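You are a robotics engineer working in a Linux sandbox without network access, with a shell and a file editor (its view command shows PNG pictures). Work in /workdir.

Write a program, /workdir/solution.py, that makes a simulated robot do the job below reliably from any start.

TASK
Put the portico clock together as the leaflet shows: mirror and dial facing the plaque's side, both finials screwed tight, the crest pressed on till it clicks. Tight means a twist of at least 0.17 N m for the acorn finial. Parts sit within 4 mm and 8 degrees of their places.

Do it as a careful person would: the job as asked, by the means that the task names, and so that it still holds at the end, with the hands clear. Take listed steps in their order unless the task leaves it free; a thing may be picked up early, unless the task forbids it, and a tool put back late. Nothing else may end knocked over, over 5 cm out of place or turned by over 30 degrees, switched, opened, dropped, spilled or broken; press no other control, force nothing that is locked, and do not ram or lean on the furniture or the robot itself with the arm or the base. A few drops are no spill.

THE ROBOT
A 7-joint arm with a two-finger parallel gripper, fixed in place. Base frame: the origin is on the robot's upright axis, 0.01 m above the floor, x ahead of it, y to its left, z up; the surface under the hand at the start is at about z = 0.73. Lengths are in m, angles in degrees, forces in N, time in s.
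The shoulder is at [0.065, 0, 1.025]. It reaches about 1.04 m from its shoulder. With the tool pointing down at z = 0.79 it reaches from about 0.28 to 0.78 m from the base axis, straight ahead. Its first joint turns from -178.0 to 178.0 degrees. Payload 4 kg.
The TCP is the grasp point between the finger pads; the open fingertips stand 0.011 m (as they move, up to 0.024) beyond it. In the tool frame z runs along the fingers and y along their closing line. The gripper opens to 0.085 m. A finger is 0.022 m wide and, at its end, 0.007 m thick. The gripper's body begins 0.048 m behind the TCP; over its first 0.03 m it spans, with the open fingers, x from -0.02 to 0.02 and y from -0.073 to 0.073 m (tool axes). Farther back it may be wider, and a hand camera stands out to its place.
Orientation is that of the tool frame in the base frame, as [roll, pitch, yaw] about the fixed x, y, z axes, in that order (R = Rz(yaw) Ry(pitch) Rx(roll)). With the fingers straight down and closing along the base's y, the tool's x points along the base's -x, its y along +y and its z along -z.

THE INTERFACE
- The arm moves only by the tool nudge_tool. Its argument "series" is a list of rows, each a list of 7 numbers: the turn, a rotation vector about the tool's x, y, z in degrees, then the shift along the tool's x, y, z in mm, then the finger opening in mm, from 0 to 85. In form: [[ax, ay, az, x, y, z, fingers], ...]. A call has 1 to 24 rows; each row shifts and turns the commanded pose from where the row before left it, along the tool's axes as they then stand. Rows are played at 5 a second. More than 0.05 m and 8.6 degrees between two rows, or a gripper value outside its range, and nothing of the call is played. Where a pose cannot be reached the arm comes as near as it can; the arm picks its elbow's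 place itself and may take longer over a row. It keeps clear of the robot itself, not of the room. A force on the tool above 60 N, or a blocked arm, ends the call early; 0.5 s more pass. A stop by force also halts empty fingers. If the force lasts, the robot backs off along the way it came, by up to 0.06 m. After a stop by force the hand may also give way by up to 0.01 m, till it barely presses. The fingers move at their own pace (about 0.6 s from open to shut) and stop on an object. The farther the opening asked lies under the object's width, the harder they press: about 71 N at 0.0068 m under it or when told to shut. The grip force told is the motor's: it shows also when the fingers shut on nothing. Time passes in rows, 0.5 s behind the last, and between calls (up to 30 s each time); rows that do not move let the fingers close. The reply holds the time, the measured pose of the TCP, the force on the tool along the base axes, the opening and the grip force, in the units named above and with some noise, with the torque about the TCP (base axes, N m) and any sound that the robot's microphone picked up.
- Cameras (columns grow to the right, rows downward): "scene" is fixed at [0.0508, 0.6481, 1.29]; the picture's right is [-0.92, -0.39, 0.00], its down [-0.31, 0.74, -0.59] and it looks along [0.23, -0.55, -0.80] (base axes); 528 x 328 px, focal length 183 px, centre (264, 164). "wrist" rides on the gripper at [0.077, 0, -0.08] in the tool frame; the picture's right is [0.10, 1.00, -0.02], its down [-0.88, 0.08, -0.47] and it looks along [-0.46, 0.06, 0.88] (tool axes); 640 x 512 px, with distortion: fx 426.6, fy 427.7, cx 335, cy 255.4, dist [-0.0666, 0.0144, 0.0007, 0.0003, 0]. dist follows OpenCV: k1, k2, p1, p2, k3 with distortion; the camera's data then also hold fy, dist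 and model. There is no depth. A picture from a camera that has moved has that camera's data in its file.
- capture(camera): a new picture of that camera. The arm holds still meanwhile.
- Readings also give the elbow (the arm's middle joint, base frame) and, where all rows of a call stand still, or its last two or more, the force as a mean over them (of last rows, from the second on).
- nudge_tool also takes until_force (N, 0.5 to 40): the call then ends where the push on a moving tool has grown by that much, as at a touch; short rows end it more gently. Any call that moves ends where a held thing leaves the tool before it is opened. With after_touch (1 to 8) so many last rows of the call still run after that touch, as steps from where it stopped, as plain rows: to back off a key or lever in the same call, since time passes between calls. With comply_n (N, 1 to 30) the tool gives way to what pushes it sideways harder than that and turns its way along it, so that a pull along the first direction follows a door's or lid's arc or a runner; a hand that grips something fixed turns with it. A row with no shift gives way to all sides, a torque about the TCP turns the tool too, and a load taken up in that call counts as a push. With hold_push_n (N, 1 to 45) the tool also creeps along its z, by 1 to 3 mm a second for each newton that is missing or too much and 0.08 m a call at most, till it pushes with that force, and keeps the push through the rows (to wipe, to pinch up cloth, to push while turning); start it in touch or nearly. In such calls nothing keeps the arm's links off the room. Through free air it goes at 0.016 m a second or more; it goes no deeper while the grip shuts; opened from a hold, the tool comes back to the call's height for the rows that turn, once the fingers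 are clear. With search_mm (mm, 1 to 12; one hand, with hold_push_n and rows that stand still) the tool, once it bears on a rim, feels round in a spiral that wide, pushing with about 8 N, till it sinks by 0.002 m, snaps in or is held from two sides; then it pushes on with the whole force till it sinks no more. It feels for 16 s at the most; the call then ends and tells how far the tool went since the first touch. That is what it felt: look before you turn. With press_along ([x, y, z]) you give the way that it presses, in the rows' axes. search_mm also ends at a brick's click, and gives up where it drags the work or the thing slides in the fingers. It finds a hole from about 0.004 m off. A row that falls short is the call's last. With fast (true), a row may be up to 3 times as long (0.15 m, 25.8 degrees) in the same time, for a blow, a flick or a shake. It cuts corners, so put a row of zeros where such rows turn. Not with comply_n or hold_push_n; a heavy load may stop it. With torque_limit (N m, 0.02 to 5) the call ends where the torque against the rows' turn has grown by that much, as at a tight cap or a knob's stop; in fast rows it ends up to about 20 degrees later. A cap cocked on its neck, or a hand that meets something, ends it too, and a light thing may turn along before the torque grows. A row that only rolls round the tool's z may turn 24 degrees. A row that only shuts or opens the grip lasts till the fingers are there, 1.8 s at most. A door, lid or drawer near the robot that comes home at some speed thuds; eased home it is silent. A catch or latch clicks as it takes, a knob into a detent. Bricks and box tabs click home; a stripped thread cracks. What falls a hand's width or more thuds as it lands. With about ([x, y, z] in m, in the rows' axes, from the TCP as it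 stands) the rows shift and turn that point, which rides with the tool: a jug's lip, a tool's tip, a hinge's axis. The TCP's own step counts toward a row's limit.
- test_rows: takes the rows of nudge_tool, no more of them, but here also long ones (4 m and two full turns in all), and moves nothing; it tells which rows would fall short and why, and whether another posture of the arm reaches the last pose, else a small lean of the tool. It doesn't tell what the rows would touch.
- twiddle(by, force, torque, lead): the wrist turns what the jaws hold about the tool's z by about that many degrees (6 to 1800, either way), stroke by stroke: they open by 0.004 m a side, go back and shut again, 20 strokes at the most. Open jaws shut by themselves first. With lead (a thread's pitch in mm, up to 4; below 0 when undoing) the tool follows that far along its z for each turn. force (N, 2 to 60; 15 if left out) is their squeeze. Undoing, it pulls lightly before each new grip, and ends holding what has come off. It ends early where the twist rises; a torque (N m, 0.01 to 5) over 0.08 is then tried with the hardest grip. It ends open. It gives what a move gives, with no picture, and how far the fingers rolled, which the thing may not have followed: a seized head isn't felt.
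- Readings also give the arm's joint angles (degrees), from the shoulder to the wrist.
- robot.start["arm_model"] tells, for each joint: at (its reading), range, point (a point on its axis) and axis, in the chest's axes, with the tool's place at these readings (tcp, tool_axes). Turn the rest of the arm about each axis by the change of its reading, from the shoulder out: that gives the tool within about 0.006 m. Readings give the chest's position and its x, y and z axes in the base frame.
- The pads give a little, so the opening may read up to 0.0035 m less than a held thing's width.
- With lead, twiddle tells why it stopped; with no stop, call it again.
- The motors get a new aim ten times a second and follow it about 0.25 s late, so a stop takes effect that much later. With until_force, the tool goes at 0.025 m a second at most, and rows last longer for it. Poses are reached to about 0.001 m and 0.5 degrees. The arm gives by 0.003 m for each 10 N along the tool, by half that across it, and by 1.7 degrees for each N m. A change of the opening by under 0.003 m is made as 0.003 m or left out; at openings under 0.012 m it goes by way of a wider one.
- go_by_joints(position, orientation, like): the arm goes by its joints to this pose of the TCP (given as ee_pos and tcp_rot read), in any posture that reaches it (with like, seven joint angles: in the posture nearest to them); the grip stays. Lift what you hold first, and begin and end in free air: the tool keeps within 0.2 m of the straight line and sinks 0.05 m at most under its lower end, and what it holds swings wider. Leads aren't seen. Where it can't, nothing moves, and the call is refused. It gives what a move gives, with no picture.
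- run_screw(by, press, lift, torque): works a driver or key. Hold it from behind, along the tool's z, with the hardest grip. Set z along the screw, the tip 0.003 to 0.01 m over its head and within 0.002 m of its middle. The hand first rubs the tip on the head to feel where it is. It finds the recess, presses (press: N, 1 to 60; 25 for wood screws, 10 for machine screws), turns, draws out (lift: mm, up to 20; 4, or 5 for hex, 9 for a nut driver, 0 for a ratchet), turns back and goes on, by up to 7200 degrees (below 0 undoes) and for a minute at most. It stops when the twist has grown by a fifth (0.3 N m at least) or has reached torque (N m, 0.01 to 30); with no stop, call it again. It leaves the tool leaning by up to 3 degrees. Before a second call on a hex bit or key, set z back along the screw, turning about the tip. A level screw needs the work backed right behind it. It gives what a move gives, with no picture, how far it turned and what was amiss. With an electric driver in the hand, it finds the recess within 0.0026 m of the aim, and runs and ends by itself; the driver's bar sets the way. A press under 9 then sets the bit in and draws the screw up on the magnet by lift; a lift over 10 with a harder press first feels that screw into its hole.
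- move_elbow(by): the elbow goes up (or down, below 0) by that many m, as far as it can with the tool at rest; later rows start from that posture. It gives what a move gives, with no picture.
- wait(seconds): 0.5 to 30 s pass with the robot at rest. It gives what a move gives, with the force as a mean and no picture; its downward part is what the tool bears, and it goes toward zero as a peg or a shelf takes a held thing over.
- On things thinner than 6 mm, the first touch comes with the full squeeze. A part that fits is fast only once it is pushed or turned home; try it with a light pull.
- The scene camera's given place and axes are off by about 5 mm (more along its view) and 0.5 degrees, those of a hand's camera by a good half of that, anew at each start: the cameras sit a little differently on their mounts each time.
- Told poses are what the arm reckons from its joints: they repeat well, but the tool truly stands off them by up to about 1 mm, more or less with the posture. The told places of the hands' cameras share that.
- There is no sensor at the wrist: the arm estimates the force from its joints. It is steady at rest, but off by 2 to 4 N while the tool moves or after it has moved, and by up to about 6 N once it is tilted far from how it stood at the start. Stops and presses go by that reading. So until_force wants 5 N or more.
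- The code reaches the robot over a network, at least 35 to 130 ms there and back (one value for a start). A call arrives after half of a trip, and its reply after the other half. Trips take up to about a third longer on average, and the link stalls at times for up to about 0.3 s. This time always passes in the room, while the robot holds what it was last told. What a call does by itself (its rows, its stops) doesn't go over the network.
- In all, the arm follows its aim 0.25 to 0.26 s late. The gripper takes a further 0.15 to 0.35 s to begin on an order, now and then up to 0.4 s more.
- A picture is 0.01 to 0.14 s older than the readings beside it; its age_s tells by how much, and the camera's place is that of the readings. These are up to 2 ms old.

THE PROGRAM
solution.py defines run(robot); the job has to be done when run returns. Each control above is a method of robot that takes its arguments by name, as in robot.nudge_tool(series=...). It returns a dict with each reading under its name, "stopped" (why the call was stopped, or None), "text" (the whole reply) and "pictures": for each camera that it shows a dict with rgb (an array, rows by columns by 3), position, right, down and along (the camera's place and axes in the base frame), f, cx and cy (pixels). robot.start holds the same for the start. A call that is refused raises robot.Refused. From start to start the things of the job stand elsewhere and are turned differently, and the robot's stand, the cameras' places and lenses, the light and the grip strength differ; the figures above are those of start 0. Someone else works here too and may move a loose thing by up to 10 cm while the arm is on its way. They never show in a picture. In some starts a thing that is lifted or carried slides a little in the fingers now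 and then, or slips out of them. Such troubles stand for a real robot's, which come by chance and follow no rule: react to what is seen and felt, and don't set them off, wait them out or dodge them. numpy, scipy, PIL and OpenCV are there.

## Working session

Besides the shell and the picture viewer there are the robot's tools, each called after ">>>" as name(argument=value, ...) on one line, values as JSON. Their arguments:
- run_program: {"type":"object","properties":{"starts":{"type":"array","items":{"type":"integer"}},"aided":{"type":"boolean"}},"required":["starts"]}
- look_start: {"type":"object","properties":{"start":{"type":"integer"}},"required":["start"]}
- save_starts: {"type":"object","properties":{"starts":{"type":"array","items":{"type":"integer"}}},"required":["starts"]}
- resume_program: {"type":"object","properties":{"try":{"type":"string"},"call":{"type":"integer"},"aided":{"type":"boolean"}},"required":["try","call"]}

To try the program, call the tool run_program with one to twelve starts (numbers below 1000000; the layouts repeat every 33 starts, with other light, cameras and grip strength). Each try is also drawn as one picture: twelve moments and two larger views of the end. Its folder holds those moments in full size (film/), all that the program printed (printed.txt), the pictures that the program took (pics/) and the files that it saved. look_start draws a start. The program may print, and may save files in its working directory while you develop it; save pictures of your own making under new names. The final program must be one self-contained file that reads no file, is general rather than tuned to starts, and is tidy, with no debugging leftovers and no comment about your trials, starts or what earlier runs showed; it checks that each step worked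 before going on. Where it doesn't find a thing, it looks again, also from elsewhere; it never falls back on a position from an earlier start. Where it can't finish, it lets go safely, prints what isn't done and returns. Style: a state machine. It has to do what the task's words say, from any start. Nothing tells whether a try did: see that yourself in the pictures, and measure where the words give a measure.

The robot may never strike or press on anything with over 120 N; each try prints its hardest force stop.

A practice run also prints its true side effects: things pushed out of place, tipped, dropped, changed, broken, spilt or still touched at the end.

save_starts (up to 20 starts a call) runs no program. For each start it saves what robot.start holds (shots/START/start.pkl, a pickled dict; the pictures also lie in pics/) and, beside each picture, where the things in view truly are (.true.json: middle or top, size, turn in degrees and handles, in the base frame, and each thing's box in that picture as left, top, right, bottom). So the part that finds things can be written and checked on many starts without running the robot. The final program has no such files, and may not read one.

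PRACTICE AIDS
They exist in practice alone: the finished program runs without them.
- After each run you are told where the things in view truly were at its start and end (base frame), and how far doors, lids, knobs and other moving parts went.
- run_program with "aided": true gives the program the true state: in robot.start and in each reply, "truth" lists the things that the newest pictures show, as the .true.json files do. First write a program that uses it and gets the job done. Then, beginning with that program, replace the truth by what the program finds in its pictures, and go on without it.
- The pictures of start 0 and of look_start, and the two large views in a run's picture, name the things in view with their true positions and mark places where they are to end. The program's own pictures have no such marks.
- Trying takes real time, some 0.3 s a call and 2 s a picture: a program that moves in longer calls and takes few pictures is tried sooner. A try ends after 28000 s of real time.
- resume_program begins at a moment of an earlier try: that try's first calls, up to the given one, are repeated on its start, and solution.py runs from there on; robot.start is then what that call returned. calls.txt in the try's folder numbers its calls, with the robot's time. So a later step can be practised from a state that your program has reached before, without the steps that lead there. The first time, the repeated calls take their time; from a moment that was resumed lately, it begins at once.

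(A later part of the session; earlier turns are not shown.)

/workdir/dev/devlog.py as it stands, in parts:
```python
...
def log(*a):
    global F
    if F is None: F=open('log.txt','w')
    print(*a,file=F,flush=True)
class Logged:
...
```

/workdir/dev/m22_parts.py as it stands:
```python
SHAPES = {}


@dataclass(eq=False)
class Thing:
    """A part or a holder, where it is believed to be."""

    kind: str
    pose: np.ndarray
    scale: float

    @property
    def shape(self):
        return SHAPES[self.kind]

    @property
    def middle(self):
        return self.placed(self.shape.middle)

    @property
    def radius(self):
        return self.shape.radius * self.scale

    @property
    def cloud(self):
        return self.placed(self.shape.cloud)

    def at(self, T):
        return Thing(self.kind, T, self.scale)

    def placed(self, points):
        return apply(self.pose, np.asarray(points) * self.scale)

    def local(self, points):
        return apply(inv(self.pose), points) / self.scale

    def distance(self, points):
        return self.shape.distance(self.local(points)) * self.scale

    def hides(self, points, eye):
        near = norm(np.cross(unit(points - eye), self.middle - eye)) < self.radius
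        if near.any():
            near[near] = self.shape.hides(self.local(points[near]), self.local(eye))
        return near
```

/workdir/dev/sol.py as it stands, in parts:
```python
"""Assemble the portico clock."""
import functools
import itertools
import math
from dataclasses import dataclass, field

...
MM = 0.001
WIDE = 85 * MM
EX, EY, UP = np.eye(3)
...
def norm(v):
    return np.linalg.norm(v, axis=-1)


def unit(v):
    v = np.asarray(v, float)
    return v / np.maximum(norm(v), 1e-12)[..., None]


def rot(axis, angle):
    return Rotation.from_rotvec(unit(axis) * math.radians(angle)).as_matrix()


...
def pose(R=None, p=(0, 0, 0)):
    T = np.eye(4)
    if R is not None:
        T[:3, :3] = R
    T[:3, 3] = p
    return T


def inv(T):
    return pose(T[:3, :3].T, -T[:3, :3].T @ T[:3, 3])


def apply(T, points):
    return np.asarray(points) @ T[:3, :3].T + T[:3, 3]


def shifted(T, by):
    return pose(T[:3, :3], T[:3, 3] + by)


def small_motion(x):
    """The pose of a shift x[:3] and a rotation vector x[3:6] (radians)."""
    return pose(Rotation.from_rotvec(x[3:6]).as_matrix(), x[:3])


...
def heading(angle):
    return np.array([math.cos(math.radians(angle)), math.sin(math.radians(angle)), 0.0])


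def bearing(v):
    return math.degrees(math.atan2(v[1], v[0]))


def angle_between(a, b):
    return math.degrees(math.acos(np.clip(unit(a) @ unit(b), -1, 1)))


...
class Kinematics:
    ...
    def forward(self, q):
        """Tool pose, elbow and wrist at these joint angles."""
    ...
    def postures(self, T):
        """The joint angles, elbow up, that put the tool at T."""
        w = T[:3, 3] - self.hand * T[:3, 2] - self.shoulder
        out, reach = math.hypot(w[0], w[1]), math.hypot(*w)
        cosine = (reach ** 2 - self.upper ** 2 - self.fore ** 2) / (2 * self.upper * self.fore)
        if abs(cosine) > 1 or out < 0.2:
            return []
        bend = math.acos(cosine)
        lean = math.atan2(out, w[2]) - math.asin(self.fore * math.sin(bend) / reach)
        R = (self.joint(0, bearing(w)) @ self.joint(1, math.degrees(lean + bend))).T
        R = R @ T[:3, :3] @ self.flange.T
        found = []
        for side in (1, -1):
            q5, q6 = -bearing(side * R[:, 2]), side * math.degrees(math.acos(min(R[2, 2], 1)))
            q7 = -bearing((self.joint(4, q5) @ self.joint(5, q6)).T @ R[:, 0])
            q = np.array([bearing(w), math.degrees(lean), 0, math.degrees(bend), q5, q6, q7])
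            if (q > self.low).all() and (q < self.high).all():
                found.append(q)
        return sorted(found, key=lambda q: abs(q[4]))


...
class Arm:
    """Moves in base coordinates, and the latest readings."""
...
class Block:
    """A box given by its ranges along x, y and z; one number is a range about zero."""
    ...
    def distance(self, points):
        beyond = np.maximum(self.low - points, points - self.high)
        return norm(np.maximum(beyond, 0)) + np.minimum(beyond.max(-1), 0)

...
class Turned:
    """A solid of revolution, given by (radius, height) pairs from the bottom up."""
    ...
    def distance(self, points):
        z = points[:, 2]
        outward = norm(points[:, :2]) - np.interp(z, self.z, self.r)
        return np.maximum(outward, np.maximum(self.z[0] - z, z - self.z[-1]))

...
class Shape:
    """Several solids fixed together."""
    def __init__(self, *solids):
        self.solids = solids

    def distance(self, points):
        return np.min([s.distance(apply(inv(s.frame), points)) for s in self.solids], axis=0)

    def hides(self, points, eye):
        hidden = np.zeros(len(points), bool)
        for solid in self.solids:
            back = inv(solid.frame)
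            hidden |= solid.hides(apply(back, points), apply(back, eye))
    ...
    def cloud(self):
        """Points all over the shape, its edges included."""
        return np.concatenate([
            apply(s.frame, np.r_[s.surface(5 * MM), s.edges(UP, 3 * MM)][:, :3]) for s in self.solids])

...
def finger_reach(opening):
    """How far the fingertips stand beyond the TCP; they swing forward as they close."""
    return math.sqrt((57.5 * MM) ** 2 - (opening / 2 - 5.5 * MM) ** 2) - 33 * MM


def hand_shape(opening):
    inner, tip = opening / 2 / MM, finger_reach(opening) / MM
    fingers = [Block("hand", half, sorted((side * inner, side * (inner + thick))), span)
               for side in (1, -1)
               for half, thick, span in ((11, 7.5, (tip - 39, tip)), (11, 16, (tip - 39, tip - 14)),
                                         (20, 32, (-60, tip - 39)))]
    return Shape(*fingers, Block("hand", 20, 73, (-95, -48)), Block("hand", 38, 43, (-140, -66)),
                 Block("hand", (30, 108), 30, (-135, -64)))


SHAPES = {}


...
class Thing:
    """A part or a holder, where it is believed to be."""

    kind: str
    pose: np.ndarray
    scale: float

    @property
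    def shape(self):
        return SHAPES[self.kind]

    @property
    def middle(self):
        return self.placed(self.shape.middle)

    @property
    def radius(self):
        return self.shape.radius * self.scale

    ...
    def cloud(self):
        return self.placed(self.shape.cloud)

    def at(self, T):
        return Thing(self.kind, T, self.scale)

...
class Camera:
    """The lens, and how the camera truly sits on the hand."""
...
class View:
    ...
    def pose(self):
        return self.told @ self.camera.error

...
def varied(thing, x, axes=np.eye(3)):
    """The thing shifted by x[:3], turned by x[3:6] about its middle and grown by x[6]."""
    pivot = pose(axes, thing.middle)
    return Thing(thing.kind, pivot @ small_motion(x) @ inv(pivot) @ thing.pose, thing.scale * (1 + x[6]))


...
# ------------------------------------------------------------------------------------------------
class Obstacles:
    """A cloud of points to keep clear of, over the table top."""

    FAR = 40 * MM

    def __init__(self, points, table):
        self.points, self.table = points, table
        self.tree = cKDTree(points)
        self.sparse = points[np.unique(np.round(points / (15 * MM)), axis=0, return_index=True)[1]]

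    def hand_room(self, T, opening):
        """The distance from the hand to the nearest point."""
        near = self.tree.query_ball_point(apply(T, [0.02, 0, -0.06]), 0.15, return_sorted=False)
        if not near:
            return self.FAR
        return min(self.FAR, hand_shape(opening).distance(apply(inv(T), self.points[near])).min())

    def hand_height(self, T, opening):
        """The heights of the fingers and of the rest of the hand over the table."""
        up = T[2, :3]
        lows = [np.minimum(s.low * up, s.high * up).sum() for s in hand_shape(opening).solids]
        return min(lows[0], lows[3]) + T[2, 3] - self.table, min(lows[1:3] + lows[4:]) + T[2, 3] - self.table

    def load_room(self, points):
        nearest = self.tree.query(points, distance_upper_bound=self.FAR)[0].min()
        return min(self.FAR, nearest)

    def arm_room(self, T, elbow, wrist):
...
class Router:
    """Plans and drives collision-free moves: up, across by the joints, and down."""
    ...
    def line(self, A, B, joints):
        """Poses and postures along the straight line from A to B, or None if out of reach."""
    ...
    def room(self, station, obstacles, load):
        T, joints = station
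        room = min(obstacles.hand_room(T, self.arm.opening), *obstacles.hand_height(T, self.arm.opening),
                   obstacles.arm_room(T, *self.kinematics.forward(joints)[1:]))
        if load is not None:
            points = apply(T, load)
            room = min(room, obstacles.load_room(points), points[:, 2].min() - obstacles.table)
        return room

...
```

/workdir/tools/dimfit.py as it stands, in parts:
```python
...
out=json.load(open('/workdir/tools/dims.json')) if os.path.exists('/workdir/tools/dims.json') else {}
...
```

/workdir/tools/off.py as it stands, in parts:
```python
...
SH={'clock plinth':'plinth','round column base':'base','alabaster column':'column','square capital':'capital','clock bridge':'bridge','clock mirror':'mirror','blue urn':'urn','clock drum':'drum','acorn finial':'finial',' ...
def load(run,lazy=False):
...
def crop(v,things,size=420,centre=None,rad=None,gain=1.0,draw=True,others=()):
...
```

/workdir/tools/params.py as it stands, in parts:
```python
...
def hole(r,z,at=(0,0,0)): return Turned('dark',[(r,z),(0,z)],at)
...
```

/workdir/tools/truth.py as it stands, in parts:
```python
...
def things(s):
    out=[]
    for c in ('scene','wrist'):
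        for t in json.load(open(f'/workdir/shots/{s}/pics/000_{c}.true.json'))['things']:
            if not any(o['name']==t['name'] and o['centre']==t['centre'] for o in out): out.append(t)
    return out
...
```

View /workdir/view/a.png

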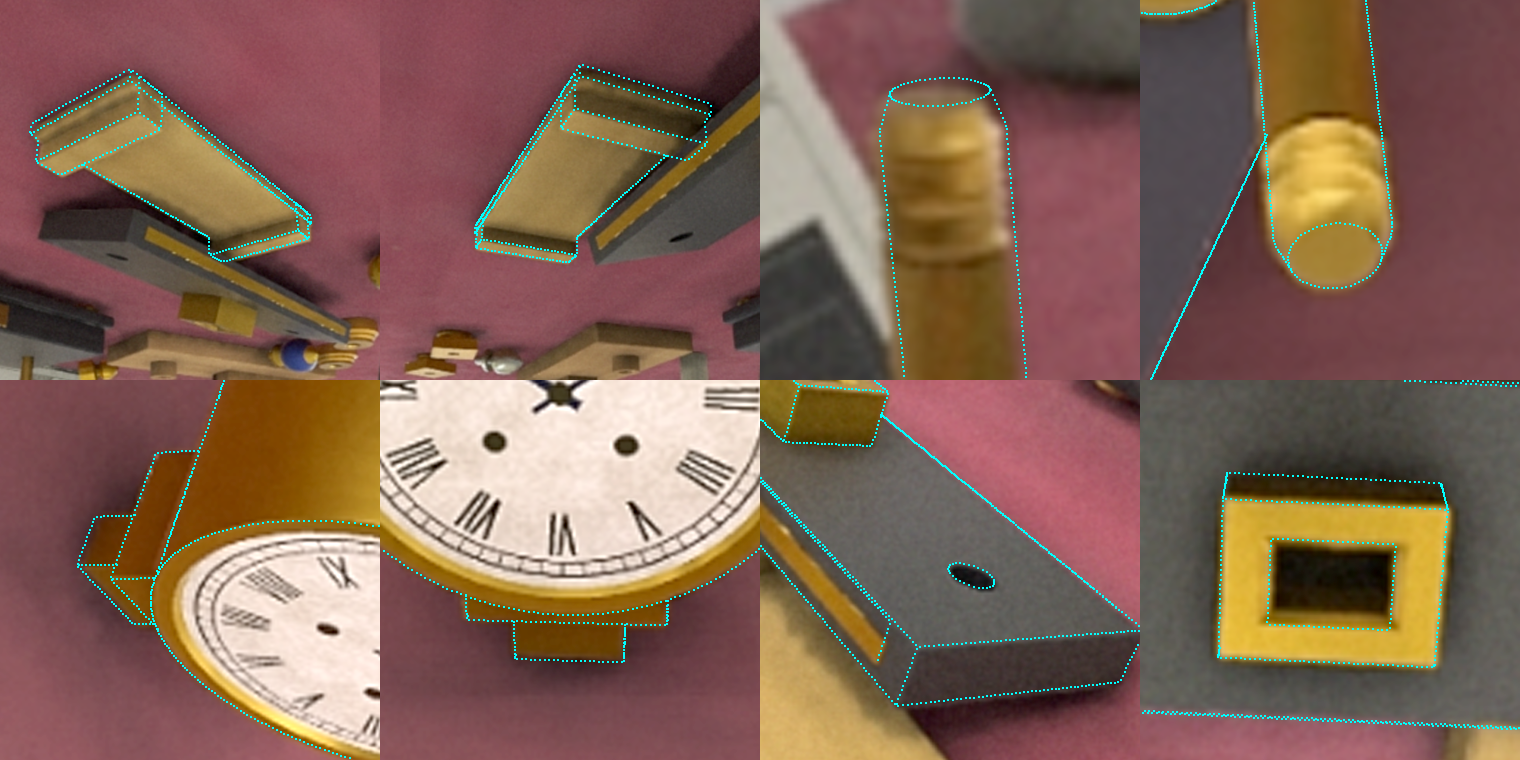

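```bash
cd /workdir; python3 - <<'E'
s=open('dev/m22_parts.py').read()
new='''def hole(radius, at):
    return Turned("dark", [(radius, 0), (0, 0)], at)


def socket(paint, radius, bottom, top, x=0, y=0):
    return Turned(paint, [(radius, bottom), (radius, top), (4.3, top)], (x, y, 0))


# Every part stands on its origin, and its front faces -y. One common scale is measured at the start.
ROD_X, ROD_TOP = 76, 166
FORWARD = rot(EX, 90)
SHAPES = {
    "plinth": Shape(
        Block("dark", 107.2, 46.2, (5.7, 11.2)), Block("dark", 103.5, 43, (11.2, 31)),
        Block("brass", 43.5, (15, 27.4), (31, 45.8)), Block("dark", 40.4, (18.1, 24.3), (45.8, 45.8)),
        Block("brass", 30, (-43.8, -43), (13, 27.5)), socket("brass", 10.3, 31, 43.8, y=-17.9),
        *[Turned("brass", [(3.9, 31), (3.9, 164.5), (3, ROD_TOP), (0, ROD_TOP)], (x, 0, 0))
          for x in (-ROD_X, ROD_X)]),
    "mirror": Shape(Block("brown", 40, 3, (0, 108)), Block("glass", 36, (-3.1, -3.1), (16, 104))),
    "urn": Shape(
        Turned("brass", [(0, 0), (3.9, 0), (3.9, 10.5), (9, 10.5), (9, 13.5), (4.2, 18.6)]),
        Turned("blue", [(4.2, 18.6), (11.6, 27), (13.3, 35), (13.2, 41), (7, 49.4)]),
        Turned("brass", [(7, 49.4), (1, 57.5)])),
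    "base": Shape(Turned("brass", [(5.5, 0), (18, 0), (18, 9), (15.5, 10.6), (15.5, 12), (13.5, 13.6),
                                   (13.5, 16), (5.5, 16)])),
    "column": Shape(Turned("white", [(4.6, 0), (11.1, 0), (12, 1.5), (12, 78.5), (11.1, 80), (4.6, 80)])),
    "capital": Shape(Turned("brass", [(4.6, 0), (12.3, 0), (12.3, 5), (14.8, 5), (14.8, 7.5)]),
                     Block("brass", 16.4, 16.4, (7.5, 16)), hole(4.6, (0, 0, 16))),
    "bridge": Shape(
        Block("dark", 98, 27.7, (0, 13)), hole(4.7, (ROD_X, 0, 13)), hole(4.7, (-ROD_X, 0, 13)),
        Block("brass", 90, (27.7, 28.1), (3.8, 9.5)), Block("brass", 90, (-28.1, -27.7), (3.8, 9.5)),
        Block("brass", 16.4, 12.3, (13, 27)), Block("dark", 9.6, 5.8, (27, 27))),
    "finial": Shape(Turned("brass", [(4.6, 0), (11.7, 0), (11.7, 13.2), (6.2, 15), (6.2, 17.8), (9.6, 20.8),
                                     (8.9, 27), (5.6, 32), (0.5, 36)])),
    "drum": Shape(
        Block("brass", 9, 4.9, (0, 13.4)), Block("brass", 15.8, 11.8, (13.4, 22.5)),
        Turned("brass", [(0, -17.4), (37.5, -17.4), (37.5, 17.4), (33.1, 17.4)], (0, 0, 57), FORWARD),
        Turned("white", [(33.1, 17.5), (0, 17.5)], (0, 0, 57), FORWARD), socket("brass", 9.2, 94, 107)),
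    "crest": Shape(Turned("silver", [(0, 0), (3.8, 0), (3.8, 10.4), (9.5, 10.4), (9.5, 13.5), (5, 13.5), (5, 16.4),
                                     (10, 21), (11.4, 27), (9.5, 34), (5.4, 40), (0.5, 44.3)])),
    "mirror holder": Shape(
        Block("wood", 100, 35, (0, 15)), Block("wood", (-85.6, 3.6), 8.3, (15, 35)),
        Block("dark", (-81.2, -0.8), 3.2, (35, 35)), socket("wood", 10.6, 15, 27, x=65)),
    "movement holder": Shape(
        Block("wood", 100, 40, (0, 15)), Block("wood", (21.5, 59), 14.6, (15, 29)),
        Block("dark", (30.5, 50), 5.4, (29, 29)), socket("wood", 10.6, 15, 27, x=-65)),
    "bridge rest": Shape(Block("wood", 65, 24.8, (0, 4.4)), Block("wood", (49, 61), 24.8, (4.4, 14)),
                         Block("wood", (-61, -49), 24.8, (4.4, 14))),
}
HOLDERS = ("mirror holder", "movement holder", "bridge rest")
ROUND = ("urn", "base", "column", "finial", "crest")


@dataclass(frozen=True)
class Step:
    """A part's place on the plinth (mm), and the height at which it meets its rod or socket."""

    kind: str
    seat: tuple
    mouth: float
    turns: tuple = tuple(range(0, 360, 15))


def on_both_rods(kind, height, **options):
    return [Step(kind, (x, 0, height), ROD_TOP, **options) for x in (-ROD_X, ROD_X)]


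LEAFLET = (
    [Step("urn", (0, -17.9, 33.3), 43.8)],
    [Step("mirror", (0, 21.2, 31), 45.8, (0,))],
    on_both_rods("base", 31),
    on_both_rods("column", 47),
    on_both_rods("capital", 127, turns=(0, 90, 180, 270)),
    [Step("bridge", (0, 0, 143), ROD_TOP, (0, 180))],
    on_both_rods("finial", 156),
    [Step("drum", (0, 0, 156.6), 170, (0,))],
    [Step("crest", (0, 0, 253.2), 263.6)],
)
'''
s=s.replace("SHAPES = {}\n",new)
s=s.replace('''    scale: float

    @property
    def shape(self):
        return SHAPES[self.kind]
''','''    scale: float
    shape: Shape = None

    def __post_init__(self):
        self.shape = self.shape or SHAPES[self.kind]
''').replace("return Thing(self.kind, T, self.scale)","return replace(self, pose=T)")
open('dev/m22_parts.py','w').write(s)
s=open('dev/m34_fit.py').read()
s=s.replace("return Thing(thing.kind, pivot @ small_motion(x) @ inv(pivot) @ thing.pose, thing.scale * (1 + x[6]))","return replace(thing, pose=pivot @ small_motion(x) @ inv(pivot) @ thing.pose, scale=thing.scale * (1 + x[6]))")
open('dev/m34_fit.py','w').write(s)
s=open('dev/m20_shapes.py').read()
s=s.replace('''        self.solids = solids

''','''        self.solids = solids

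    def joined(self, other, T):
        added = [copy.copy(solid) for solid in other.solids]
        for solid in added:
            solid.frame = T @ solid.frame
        return Shape(*self.solids, *added)

''').replace("def hand_shape(opening):","@functools.lru_cache(64)\ndef hand_shape(opening):")
open('dev/m20_shapes.py','w').write(s)
s=open('dev/m50_route.py').read()
old=s[s.index("    def hand_room"):s.index("    def load_room")]
new='''    def hand_room(self, T, opening):
        """The distances from the fingertips and from the rest of the hand to the nearest point."""
        points = apply(inv(T), self.points)
        points = points[(abs(points - [0.035, 0, -0.055]) < np.array([0.073, 0.075, 0.085]) + self.FAR).all(1)]
        rooms = [block.distance(points).min(initial=self.FAR) for block in hand_shape(opening).solids]
        return min(rooms[:4]), min(rooms[4:])

    def hand_height(self, T, opening):
        """The heights of the fingertips and of the rest of the hand over the table."""
        up = T[2, :3]
        lows = [np.minimum(s.low * up, s.high * up).sum() + T[2, 3] - self.table for s in hand_shape(opening).solids]
        return min(lows[:4]), min(lows[4:])

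'''
s=s.replace(old,new).replace("room = min(obstacles.hand_room(T","room = min(*obstacles.hand_room(T").replace("FAR = 40 * MM","FAR = 30 * MM")
open('dev/m50_route.py','w').write(s)
s=open('dev/m20_shapes.py').read()
s=s.replace('''               for side in (1, -1)
               for half, thick, span in ((11, 7.5, (tip - 39, tip)), (11, 16, (tip - 39, tip - 14)),
                                         (20, 32, (-60, tip - 39)))]''','''               for half, thick, span in ((11, 7.5, (tip - 39, tip)), (11, 16, (tip - 39, tip - 14)),
                                         (20, 32, (-60, tip - 39)))
               for side in (1, -1)]''')
open('dev/m20_shapes.py','w').write(s)
E
sed -i 's/^import functools/import copy\nimport functools/; s/import dataclass, field/import dataclass, replace/' dev/m00_head.py
cat > dev/m52_grasp.py <<'E'
# ------------------------------------------------------------------------------------------------
# Choosing grasps
# ------------------------------------------------------------------------------------------------
@dataclass(frozen=True)
class Hold:
    """Two opposite patches of a part that the pads can press on (mm)."""

    width: float
    heights: tuple
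    half_breadth: float = 2
    turns: tuple = None  # of the closing line about the part's axis; None for any
    aims: tuple = None  # (across, height) of good places for the pads; None for the middle
    cost: float = 0


ACROSS, ALONG = (0, 180), (90, 270)
HOLDS = {
    "plinth": [Hold(20.6, (31, 43.8), turns=tuple(range(0, 360, 30)))],
    "mirror": [Hold(6, (0, 108), 40, ACROSS, ((0, 94), (24, 94), (-24, 94))),
               Hold(80, (0, 108), 3, ALONG, ((0, 96),), cost=4)],
    "urn": [Hold(26.6, (32, 42))],
    "base": [Hold(35.5, (0, 9))],
    "column": [Hold(23.6, (0, 80), aims=((0, 66), (0, 72), (0, 48)))],
    "capital": [Hold(33, (7.5, 16), 16, ACROSS + ALONG)],
    "bridge": [Hold(24.6, (13, 27), 16, ACROSS), Hold(32.8, (13, 27), 12, ALONG, cost=0.3),
               Hold(56, (0, 13), 40, ACROSS, cost=1)],
    "finial": [Hold(23.6, (0, 13))],
    "drum": [Hold(35.5, (30, 90), 20, ACROSS, ((0, 72),)), Hold(18.4, (95, 107), cost=2),
             Hold(75.5, (52, 62), 17, ALONG, cost=3)],
    "crest": [Hold(22.8, (22, 32))],
}
TIP_CLEARANCE = 1.5 * MM


@dataclass(eq=False)
class Grasp:
    """The tool's pose in a part's frame, and the part's width there."""

    pose: np.ndarray
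    width: float


def pad_place(thing, hold, aim, lean, floors):
    """The tool's pose on a hold that closes along y, backed off the floors, and its cost."""
    R = rot(EY, 180 + lean)
    reach = finger_reach(hold.width * thing.scale * MM)
    tip = np.array([aim[0], 0, aim[1]]) * thing.scale * MM + 10 * MM * R[:, 2]
    for up, level in floors * 2:
        tip = tip + up * max(0, level + TIP_CLEARANCE - tip @ up + 11 * MM * abs(R[:, 0] @ up))
    x, z = np.meshgrid(np.arange(-hold.half_breadth, hold.half_breadth + 1), np.arange(*hold.heights) + 0.5)
    patch = (np.c_[x.ravel(), 0 * x.ravel(), z.ravel()] * thing.scale * MM - tip) @ R
    covered = patch[(abs(patch[:, 0]) < 10.5 * MM) & (patch[:, 2] < -0.5 * MM) & (patch[:, 2] > -36 * MM)]
    if len(covered) < 14:
        return None, math.inf
    return pose(R, tip - reach * R[:, 2]), hold.cost + 25 / len(covered) + abs(aim[0]) / 30


def grasp_families(thing, up_after):
    """Grasps, with their cost, in groups that differ only by a turn about the part's axis."""
    up_now = thing.pose[2, :3]
    families = []
    for hold in HOLDS[thing.kind]:
        turns = hold.turns or range(0, 360, 15)
        leaning = [up for up in (up_now, up_after) if abs(up[2]) < 0.95]
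        if hold.turns is None and leaning:
            turns = [bearing(leaning[0]), bearing(leaning[0]) + 180]
        groups = [turns] if thing.kind in ROUND and not leaning else [[turn] for turn in turns]
        for group in groups:
            spin = rot(UP, group[0])
            floors = [(unit(up @ spin * [1, 0, 1]), (thing.shape.hull @ up).min() * thing.scale)
                      for up in (up_now, up_after)]
            if max(abs(up @ spin[:, 1]) for up in (up_now, up_after)) > 0.5:
                continue
            if thing.kind in ("plinth", "bridge", "drum") and hold.width < 34:
                floors.append((UP, hold.heights[0] * thing.scale * MM))
            for aim, lean in itertools.product(hold.aims or [(0, np.mean(hold.heights))], range(-180, 180, 5)):
                T, cost = pad_place(thing, hold, aim, lean, floors)
                if T is None:
                    continue
                tilts = [angle_between(-spin @ T[:3, 2], up) for up in (up_now, up_after)]
                if tilts[0] < 80 and tilts[1] < 92:
                    grasps = [Grasp(pose(rot(UP, turn)) @ T, hold.width * thing.scale * MM) for turn in group]
                    families.append((cost + sum(tilts) / 90 + (np.array(tilts) ** 2).sum() / 60 ** 2, grasps))
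    return sorted(families, key=lambda family: family[0])


@dataclass(eq=False)
class Visit:
    """How the open hand comes to a pose at a part, or leaves it."""

    pose: np.ndarray
    standoff: np.ndarray
    posture: np.ndarray
    opening: float
    cost: float


@dataclass(eq=False)
class Transfer:
    """A way to take a thing and bring it to a target pose."""

    thing: Thing
    grasp: Grasp
    pick: Visit
    place: Visit
    cost: float

    @property
    def target(self):
        return self.place.pose @ inv(self.grasp.pose)


class GraspPlanner:
    def __init__(self, router):
        self.router, self.kinematics = router, router.kinematics

    def strain(self, q):
        """A cost for postures near the joints' ends or with a cramped elbow."""
        spare = np.minimum(q - self.kinematics.low, self.kinematics.high - q)
        return np.maximum(1 - spare / 20, 0).sum() + abs(q[4]) / 120 + max(q[1] - 70, 0) / 20

    def visit(self, T, width, lift, obstacles, budget):
        """The best way to be at T, coming or going open and moving up by `lift` shut; or None."""
        postures = [q for q in self.kinematics.postures(T) if self.strain(q) < budget]
        tips, body = obstacles.hand_height(T, width)
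        if not postures or tips < 0.5 * MM or body < 4 * MM:
            return None
        q = min(postures, key=self.strain)
        if (obstacles.arm_room(T, *self.kinematics.forward(q)[1:]) < 5 * MM
                or not self.router.line(T, shifted(T, lift * UP), q)):
            return None

        def crowding(poses, opening, limit):
            worst = 0
            for station in poses:
                tips, body = obstacles.hand_room(station, opening)
                room = min(tips, body - 1.5 * MM)
                worst = max(worst, math.inf if room < 0.8 * MM else 5 * MM / min(room, 12 * MM) - 5 / 12)
                if worst >= limit:
                    return math.inf
            return worst

        budget -= self.strain(q)
        carried = crowding([shifted(T, h * UP) for h in np.arange(0, lift, 12 * MM)], width, budget)
        best = None
        for spare, away in itertools.product((7, 4, 2.5), (-T[:3, 2], UP)) if carried < budget else ():
            opening = min(width + 2 * spare * MM, WIDE)
            snug = 8 * MM / (opening - width) - 4 / 7
            way = self.router.line(T, shifted(T, 50 * MM * away), q) if snug + carried < budget else None
            if way:
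                cost = snug + max(carried, crowding([station for station, _ in way], opening, budget - snug))
                if cost < budget:
                    best, budget = Visit(T, *way[-1], opening, cost + self.strain(q)), cost - 0.05
        return best

    def best_visit(self, options, lift, obstacles, budget):
        """The cheapest of the visits to (tool pose, grasp) options."""
        best = None, None
        for T, grasp in sorted(options, key=lambda o: min(map(self.strain, self.kinematics.postures(o[0])), default=9)):
            visit = self.visit(T, grasp.width, lift, obstacles, budget)
            if visit:
                best, budget = (visit, grasp), visit.cost - 0.05
        return best

    def transfer(self, thing, targets, obstacles, drop, max_tilt=92, budget=25):
        """The cheapest transfer to one of the targets, which differ by turns about the vertical."""
        here, there = obstacles.around(thing.middle), obstacles.around(targets[0][:3, 3])
        best = None
        for cost, grasps in grasp_families(thing, targets[0][2, :3]):
            if cost >= budget:
                break
            if angle_between((targets[0] @ grasps[0].pose)[:3, 2], -UP) > max_tilt:
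                continue
            pick, grasp = self.best_visit([(thing.pose @ g.pose, g) for g in grasps], 30 * MM, here, budget - cost)
            if pick:
                place, _ = self.best_visit([(T @ grasp.pose, grasp) for T in targets], drop, there, budget - cost - pick.cost)
                if place:
                    best = Transfer(thing, grasp, pick, place, cost + pick.cost + place.cost)
                    budget = best.cost - 0.15
        return best


E
python3 - <<'E'
s=open('/workdir/dev/m50_route.py').read()
old=s[s.index("    def __init__(self, points, table):"):s.index("    def hand_room")]
new='''    def __init__(self, points, table, sparse=None):
        self.points, self.table = points, table
        self.sparse = thinned_cloud(points, 15 * MM) if sparse is None else sparse

    @functools.cached_property
    def tree(self):
        return cKDTree(self.points)

    def around(self, point):
        """The same obstacles, cut down for quick tests of a hand that works at the point."""
        return Obstacles(self.points[norm((self.points - point)[:, :2]) < 0.22], self.table, self.sparse)

'''
s=s.replace(old,new).replace("class Obstacles:",'''def thinned_cloud(points, cell):
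    return points[np.unique(np.round(points / cell) @ [1, 1e3, 1e6], return_index=True)[1]]


class Obstacles:''')
open('/workdir/dev/m50_route.py','w').write(s)
E
./build.sh
cat > tools/plan_test.py <<'E'
from off import *
from truth import things
import time
def from_truth(T):
    pl=T[0];sc=(pl['size'][0]+pl['size'][2])/.382;out=[]
    for t in T:
        k=SH[t['name']];s=t['size'][0]/.13 if k=='bridge rest' else sc
        R=rot(heading(t['yaw']),t['tilt'] if k!='bridge' else 0)@rot(UP,t['yaw']);out.append(Thing(k,pose(R,t['centre']-R@SHAPES[k].middle*s),s))
        low=out[-1].cloud[:,2].min()-out[0].pose[2,3]
        if abs(low)<.002: out[-1].pose[2,3]-=low
    return out
if __name__=='__main__':
  for s in sys.argv[1:]:
    class R: start=pickle.load(open(f'/workdir/shots/{s}/start.pkl','rb'))
    arm=Arm(R);gp=GraspPlanner(Router(arm));W=from_truth(things(s));clock=W.pop(0);z0=clock.pose[2,3]
    for step in sum(LEAFLET,[]):
        c=[t for t in W if t.kind==step.kind]
        if c:
            th=c[0];W.remove(th);t0=time.time();ob=Obstacles(np.concatenate([t.cloud for t in W+[clock]]),z0)
            tg=[clock.pose@pose(rot(UP,a),np.array(step.seat)*MM*clock.scale) for a in step.turns]
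            tr=gp.transfer(th,tg,ob,(step.mouth-step.seat[2]+12)*MM)
            print(s,step.kind,round(time.time()-t0,1),tr and (np.round([tr.cost,tr.grasp.width*1e3,angle_between(tr.pick.pose[:3,2],-UP),angle_between(tr.place.pose[:3,2],-UP),tr.pick.cost,tr.place.cost],1),tr.pick.posture.round(),tr.place.posture.round()))
        clock.shape=clock.shape.joined(SHAPES[step.kind],pose(None,np.array(step.seat)*MM))
E
python3 tools/plan_test.py 24 | sed 's/array//g; s/  */ /g'
```

```text
24 urn 0.0 (([ 0.5, 25.9, 0. , 0. , 0. , 0. ]), ([79., 45., 0., 78., -0., 57., -1.]), ([39., 45., 0., 73., 0., 62., 9.]))
24 mirror 0.1 (([0. , 5.8, 0. , 0. , 0. , 0. ]), ([ 65., 55., 0., 43., -0., 82., -120.]), ([ 35., 40., 0., 72., -0., 68., -17.]))
24 base 2.2 None
24 base 2.6 (([ 5.1, 34.6, 35. , 35. , 0.3, 2.2]), ([19., 64., 0., 56., 31., 80., 52.]), ([59., 56., 0., 67., 26., 82., 40.]))
24 column 0.5 (([ 0.6, 23. , 0. , 0. , 0. , 0.4]), ([74., 38., 0., 88., -0., 54., -2.]), ([35., 52., 0., 50., -0., 78., -2.]))
24 column 0.5 (([ 0.6, 23. , 0. , 0. , 0. , 0.4]), ([16., 33., 0., 98., 0., 50., 7.]), ([40., 33., 0., 87., -0., 60., -7.]))
24 capital 0.2 (([ 0.7, 32.1, 0. , 0. , 0. , 0.5]), ([57., 40., 0., 96., -0., 44., -2.]), ([ 35., 51., 0., 47., -0., 82., -17.]))
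24 capital 0.2 (([ 0.7, 32.1, 0. , 0. , 0. , 0.5]), ([16., 44., 0., 86., -0., 50., -2.]), ([ 40., 31., 0., 85., -0., 63., -22.]))
24 bridge 0.1 (([ 0.1, 24. , 0. , 0. , 0. , 0. ]), ([ 38., 28., 0., 114., 0., 38., 85.]), ([ 37., 39., 0., 65., -0., 75., -19.]))
24 finial 0.6 (([ 5.9, 23. , 42. , 60. , 0. , 2.3]), ([ 71., 43., 0., 122., 4., -26., -2.]), ([ 5., 58., 0., 63., -58., 85., -58.]))
24 finial 0.1 (([ 8.4, 23. , 12. , 90. , 0.8, 3.7]), ([ -5., 73., 0., 23., -10., 90., 120.]), ([85., 66., 0., 93., 70., 97., 19.]))
24 drum 0.2 (([ 0. , 34.6, 0. , 0. , 0. , 0. ]), ([ -9., 49., 0., 63., 0., 68., 147.]), ([ 37., 38., 0., 58., -0., 85., -19.]))
24 crest 0.4 (([ 3.8, 22.2, 43. , 40. , 0.5, 0.9]), ([-16., 72., 0., 43., -40., 84., 120.]), ([ 30., 7., 0., 111., -28., 26., -141.]))
```

```bash
cd /workdir && ls -la . dev tools runs && cat build.sh && wc -l dev/*.py
```

```text
.:
total 48
drwxr-xr-x  9 agent agent 4096 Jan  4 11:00 .
drwxr-xr-x 22 root  root  4096 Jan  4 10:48 ..
-rwxr-xr-x  1 agent agent   57 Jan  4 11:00 build.sh
drwxr-xr-x  3 agent agent 4096 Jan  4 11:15 dev
drwxr-xr-x  2 agent agent 4096 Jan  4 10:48 pics
drwxr-xr-x 10 agent agent 4096 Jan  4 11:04 runs
drwxr-xr-x 42 agent agent 4096 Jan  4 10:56 shots
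-rw-r--r--  1 agent agent 2697 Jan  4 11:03 solution.py
drwxr-xr-x  3 agent agent 4096 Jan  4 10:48 start0
drwxr-xr-x  2 agent agent 4096 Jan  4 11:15 tools
drwxr-xr-x  2 agent agent 4096 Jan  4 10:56 view

dev:
total 140
drwxr-xr-x 3 agent agent  4096 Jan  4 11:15 .
drwxr-xr-x 9 agent agent  4096 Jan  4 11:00 ..
drwxr-xr-x 2 agent agent  4096 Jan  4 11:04 __pycache__
-rw-r--r-- 1 agent agent  3739 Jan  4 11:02 ba_test.py
-rw-r--r-- 1 agent agent  1693 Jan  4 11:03 devlog.py
-rw-r--r-- 1 agent agent  2073 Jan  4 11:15 m00_head.py
-rw-r--r-- 1 agent agent  2954 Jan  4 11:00 m10_kin.py
-rw-r--r-- 1 agent agent  2783 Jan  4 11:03 m12_arm.py
-rw-r--r-- 1 agent agent  8443 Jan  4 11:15 m20_shapes.py
-rw-r--r-- 1 agent agent  5164 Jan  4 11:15 m22_parts.py
-rw-r--r-- 1 agent agent  5711 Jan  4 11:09 m30_camera.py
-rw-r--r-- 1 agent agent  4109 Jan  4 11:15 m34_fit.py
-rw-r--r-- 1 agent agent  7527 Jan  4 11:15 m50_route.py
-rw-r--r-- 1 agent agent  8247 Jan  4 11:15 m52_grasp.py
-rw-r--r-- 1 agent agent 47011 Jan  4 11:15 sol.py
-rw-r--r-- 1 agent agent  1510 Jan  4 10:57 x0.py

runs:
total 40
drwxr-xr-x 10 agent agent 4096 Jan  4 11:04 .
drwxr-xr-x  9 agent agent 4096 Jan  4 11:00 ..
drwxr-xr-x  3 agent agent 4096 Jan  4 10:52 002_start1
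drwxr-xr-x  4 agent agent 4096 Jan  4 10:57 004_start4
drwxr-xr-x  4 agent agent 4096 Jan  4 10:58 005_start4
drwxr-xr-x  4 agent agent 4096 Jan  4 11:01 006_start3
drwxr-xr-x  4 agent agent 4096 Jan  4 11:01 006_start5
drwxr-xr-x  4 agent agent 4096 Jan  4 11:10 007_start24
drwxr-xr-x  4 agent agent 4096 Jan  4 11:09 007_start3
drwxr-xr-x  4 agent agent 4096 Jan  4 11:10 007_start4

tools:
total 44
drwxr-xr-x 2 agent agent 4096 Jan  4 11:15 .
drwxr-xr-x 9 agent agent 4096 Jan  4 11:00 ..
-rw-r--r-- 1 agent agent 1806 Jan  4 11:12 dimfit.py
-rw-r--r-- 1 agent agent 1921 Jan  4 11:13 dims.json
-rw-r--r-- 1 agent agent 1731 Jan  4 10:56 lay.py
-rw-r--r-- 1 agent agent  775 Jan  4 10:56 mont.py
-rw-r--r-- 1 agent agent 2330 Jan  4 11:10 off.py
-rw-r--r-- 1 agent agent 5541 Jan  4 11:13 params.py
-rw-r--r-- 1 agent agent 1430 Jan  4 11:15 plan_test.py
-rw-r--r-- 1 agent agent  720 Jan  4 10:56 truth.py
#!/bin/bash
cd /workdir; cat dev/m[0-9]*.py > dev/sol.py
    54 dev/ba_test.py
    26 dev/devlog.py
    89 dev/m00_head.py
    59 dev/m10_kin.py
    67 dev/m12_arm.py
   186 dev/m20_shapes.py
   123 dev/m22_parts.py
   129 dev/m30_camera.py
    84 dev/m34_fit.py
   161 dev/m50_route.py
   182 dev/m52_grasp.py
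  1080 dev/sol.py
    22 dev/x0.py
  2262 total
```

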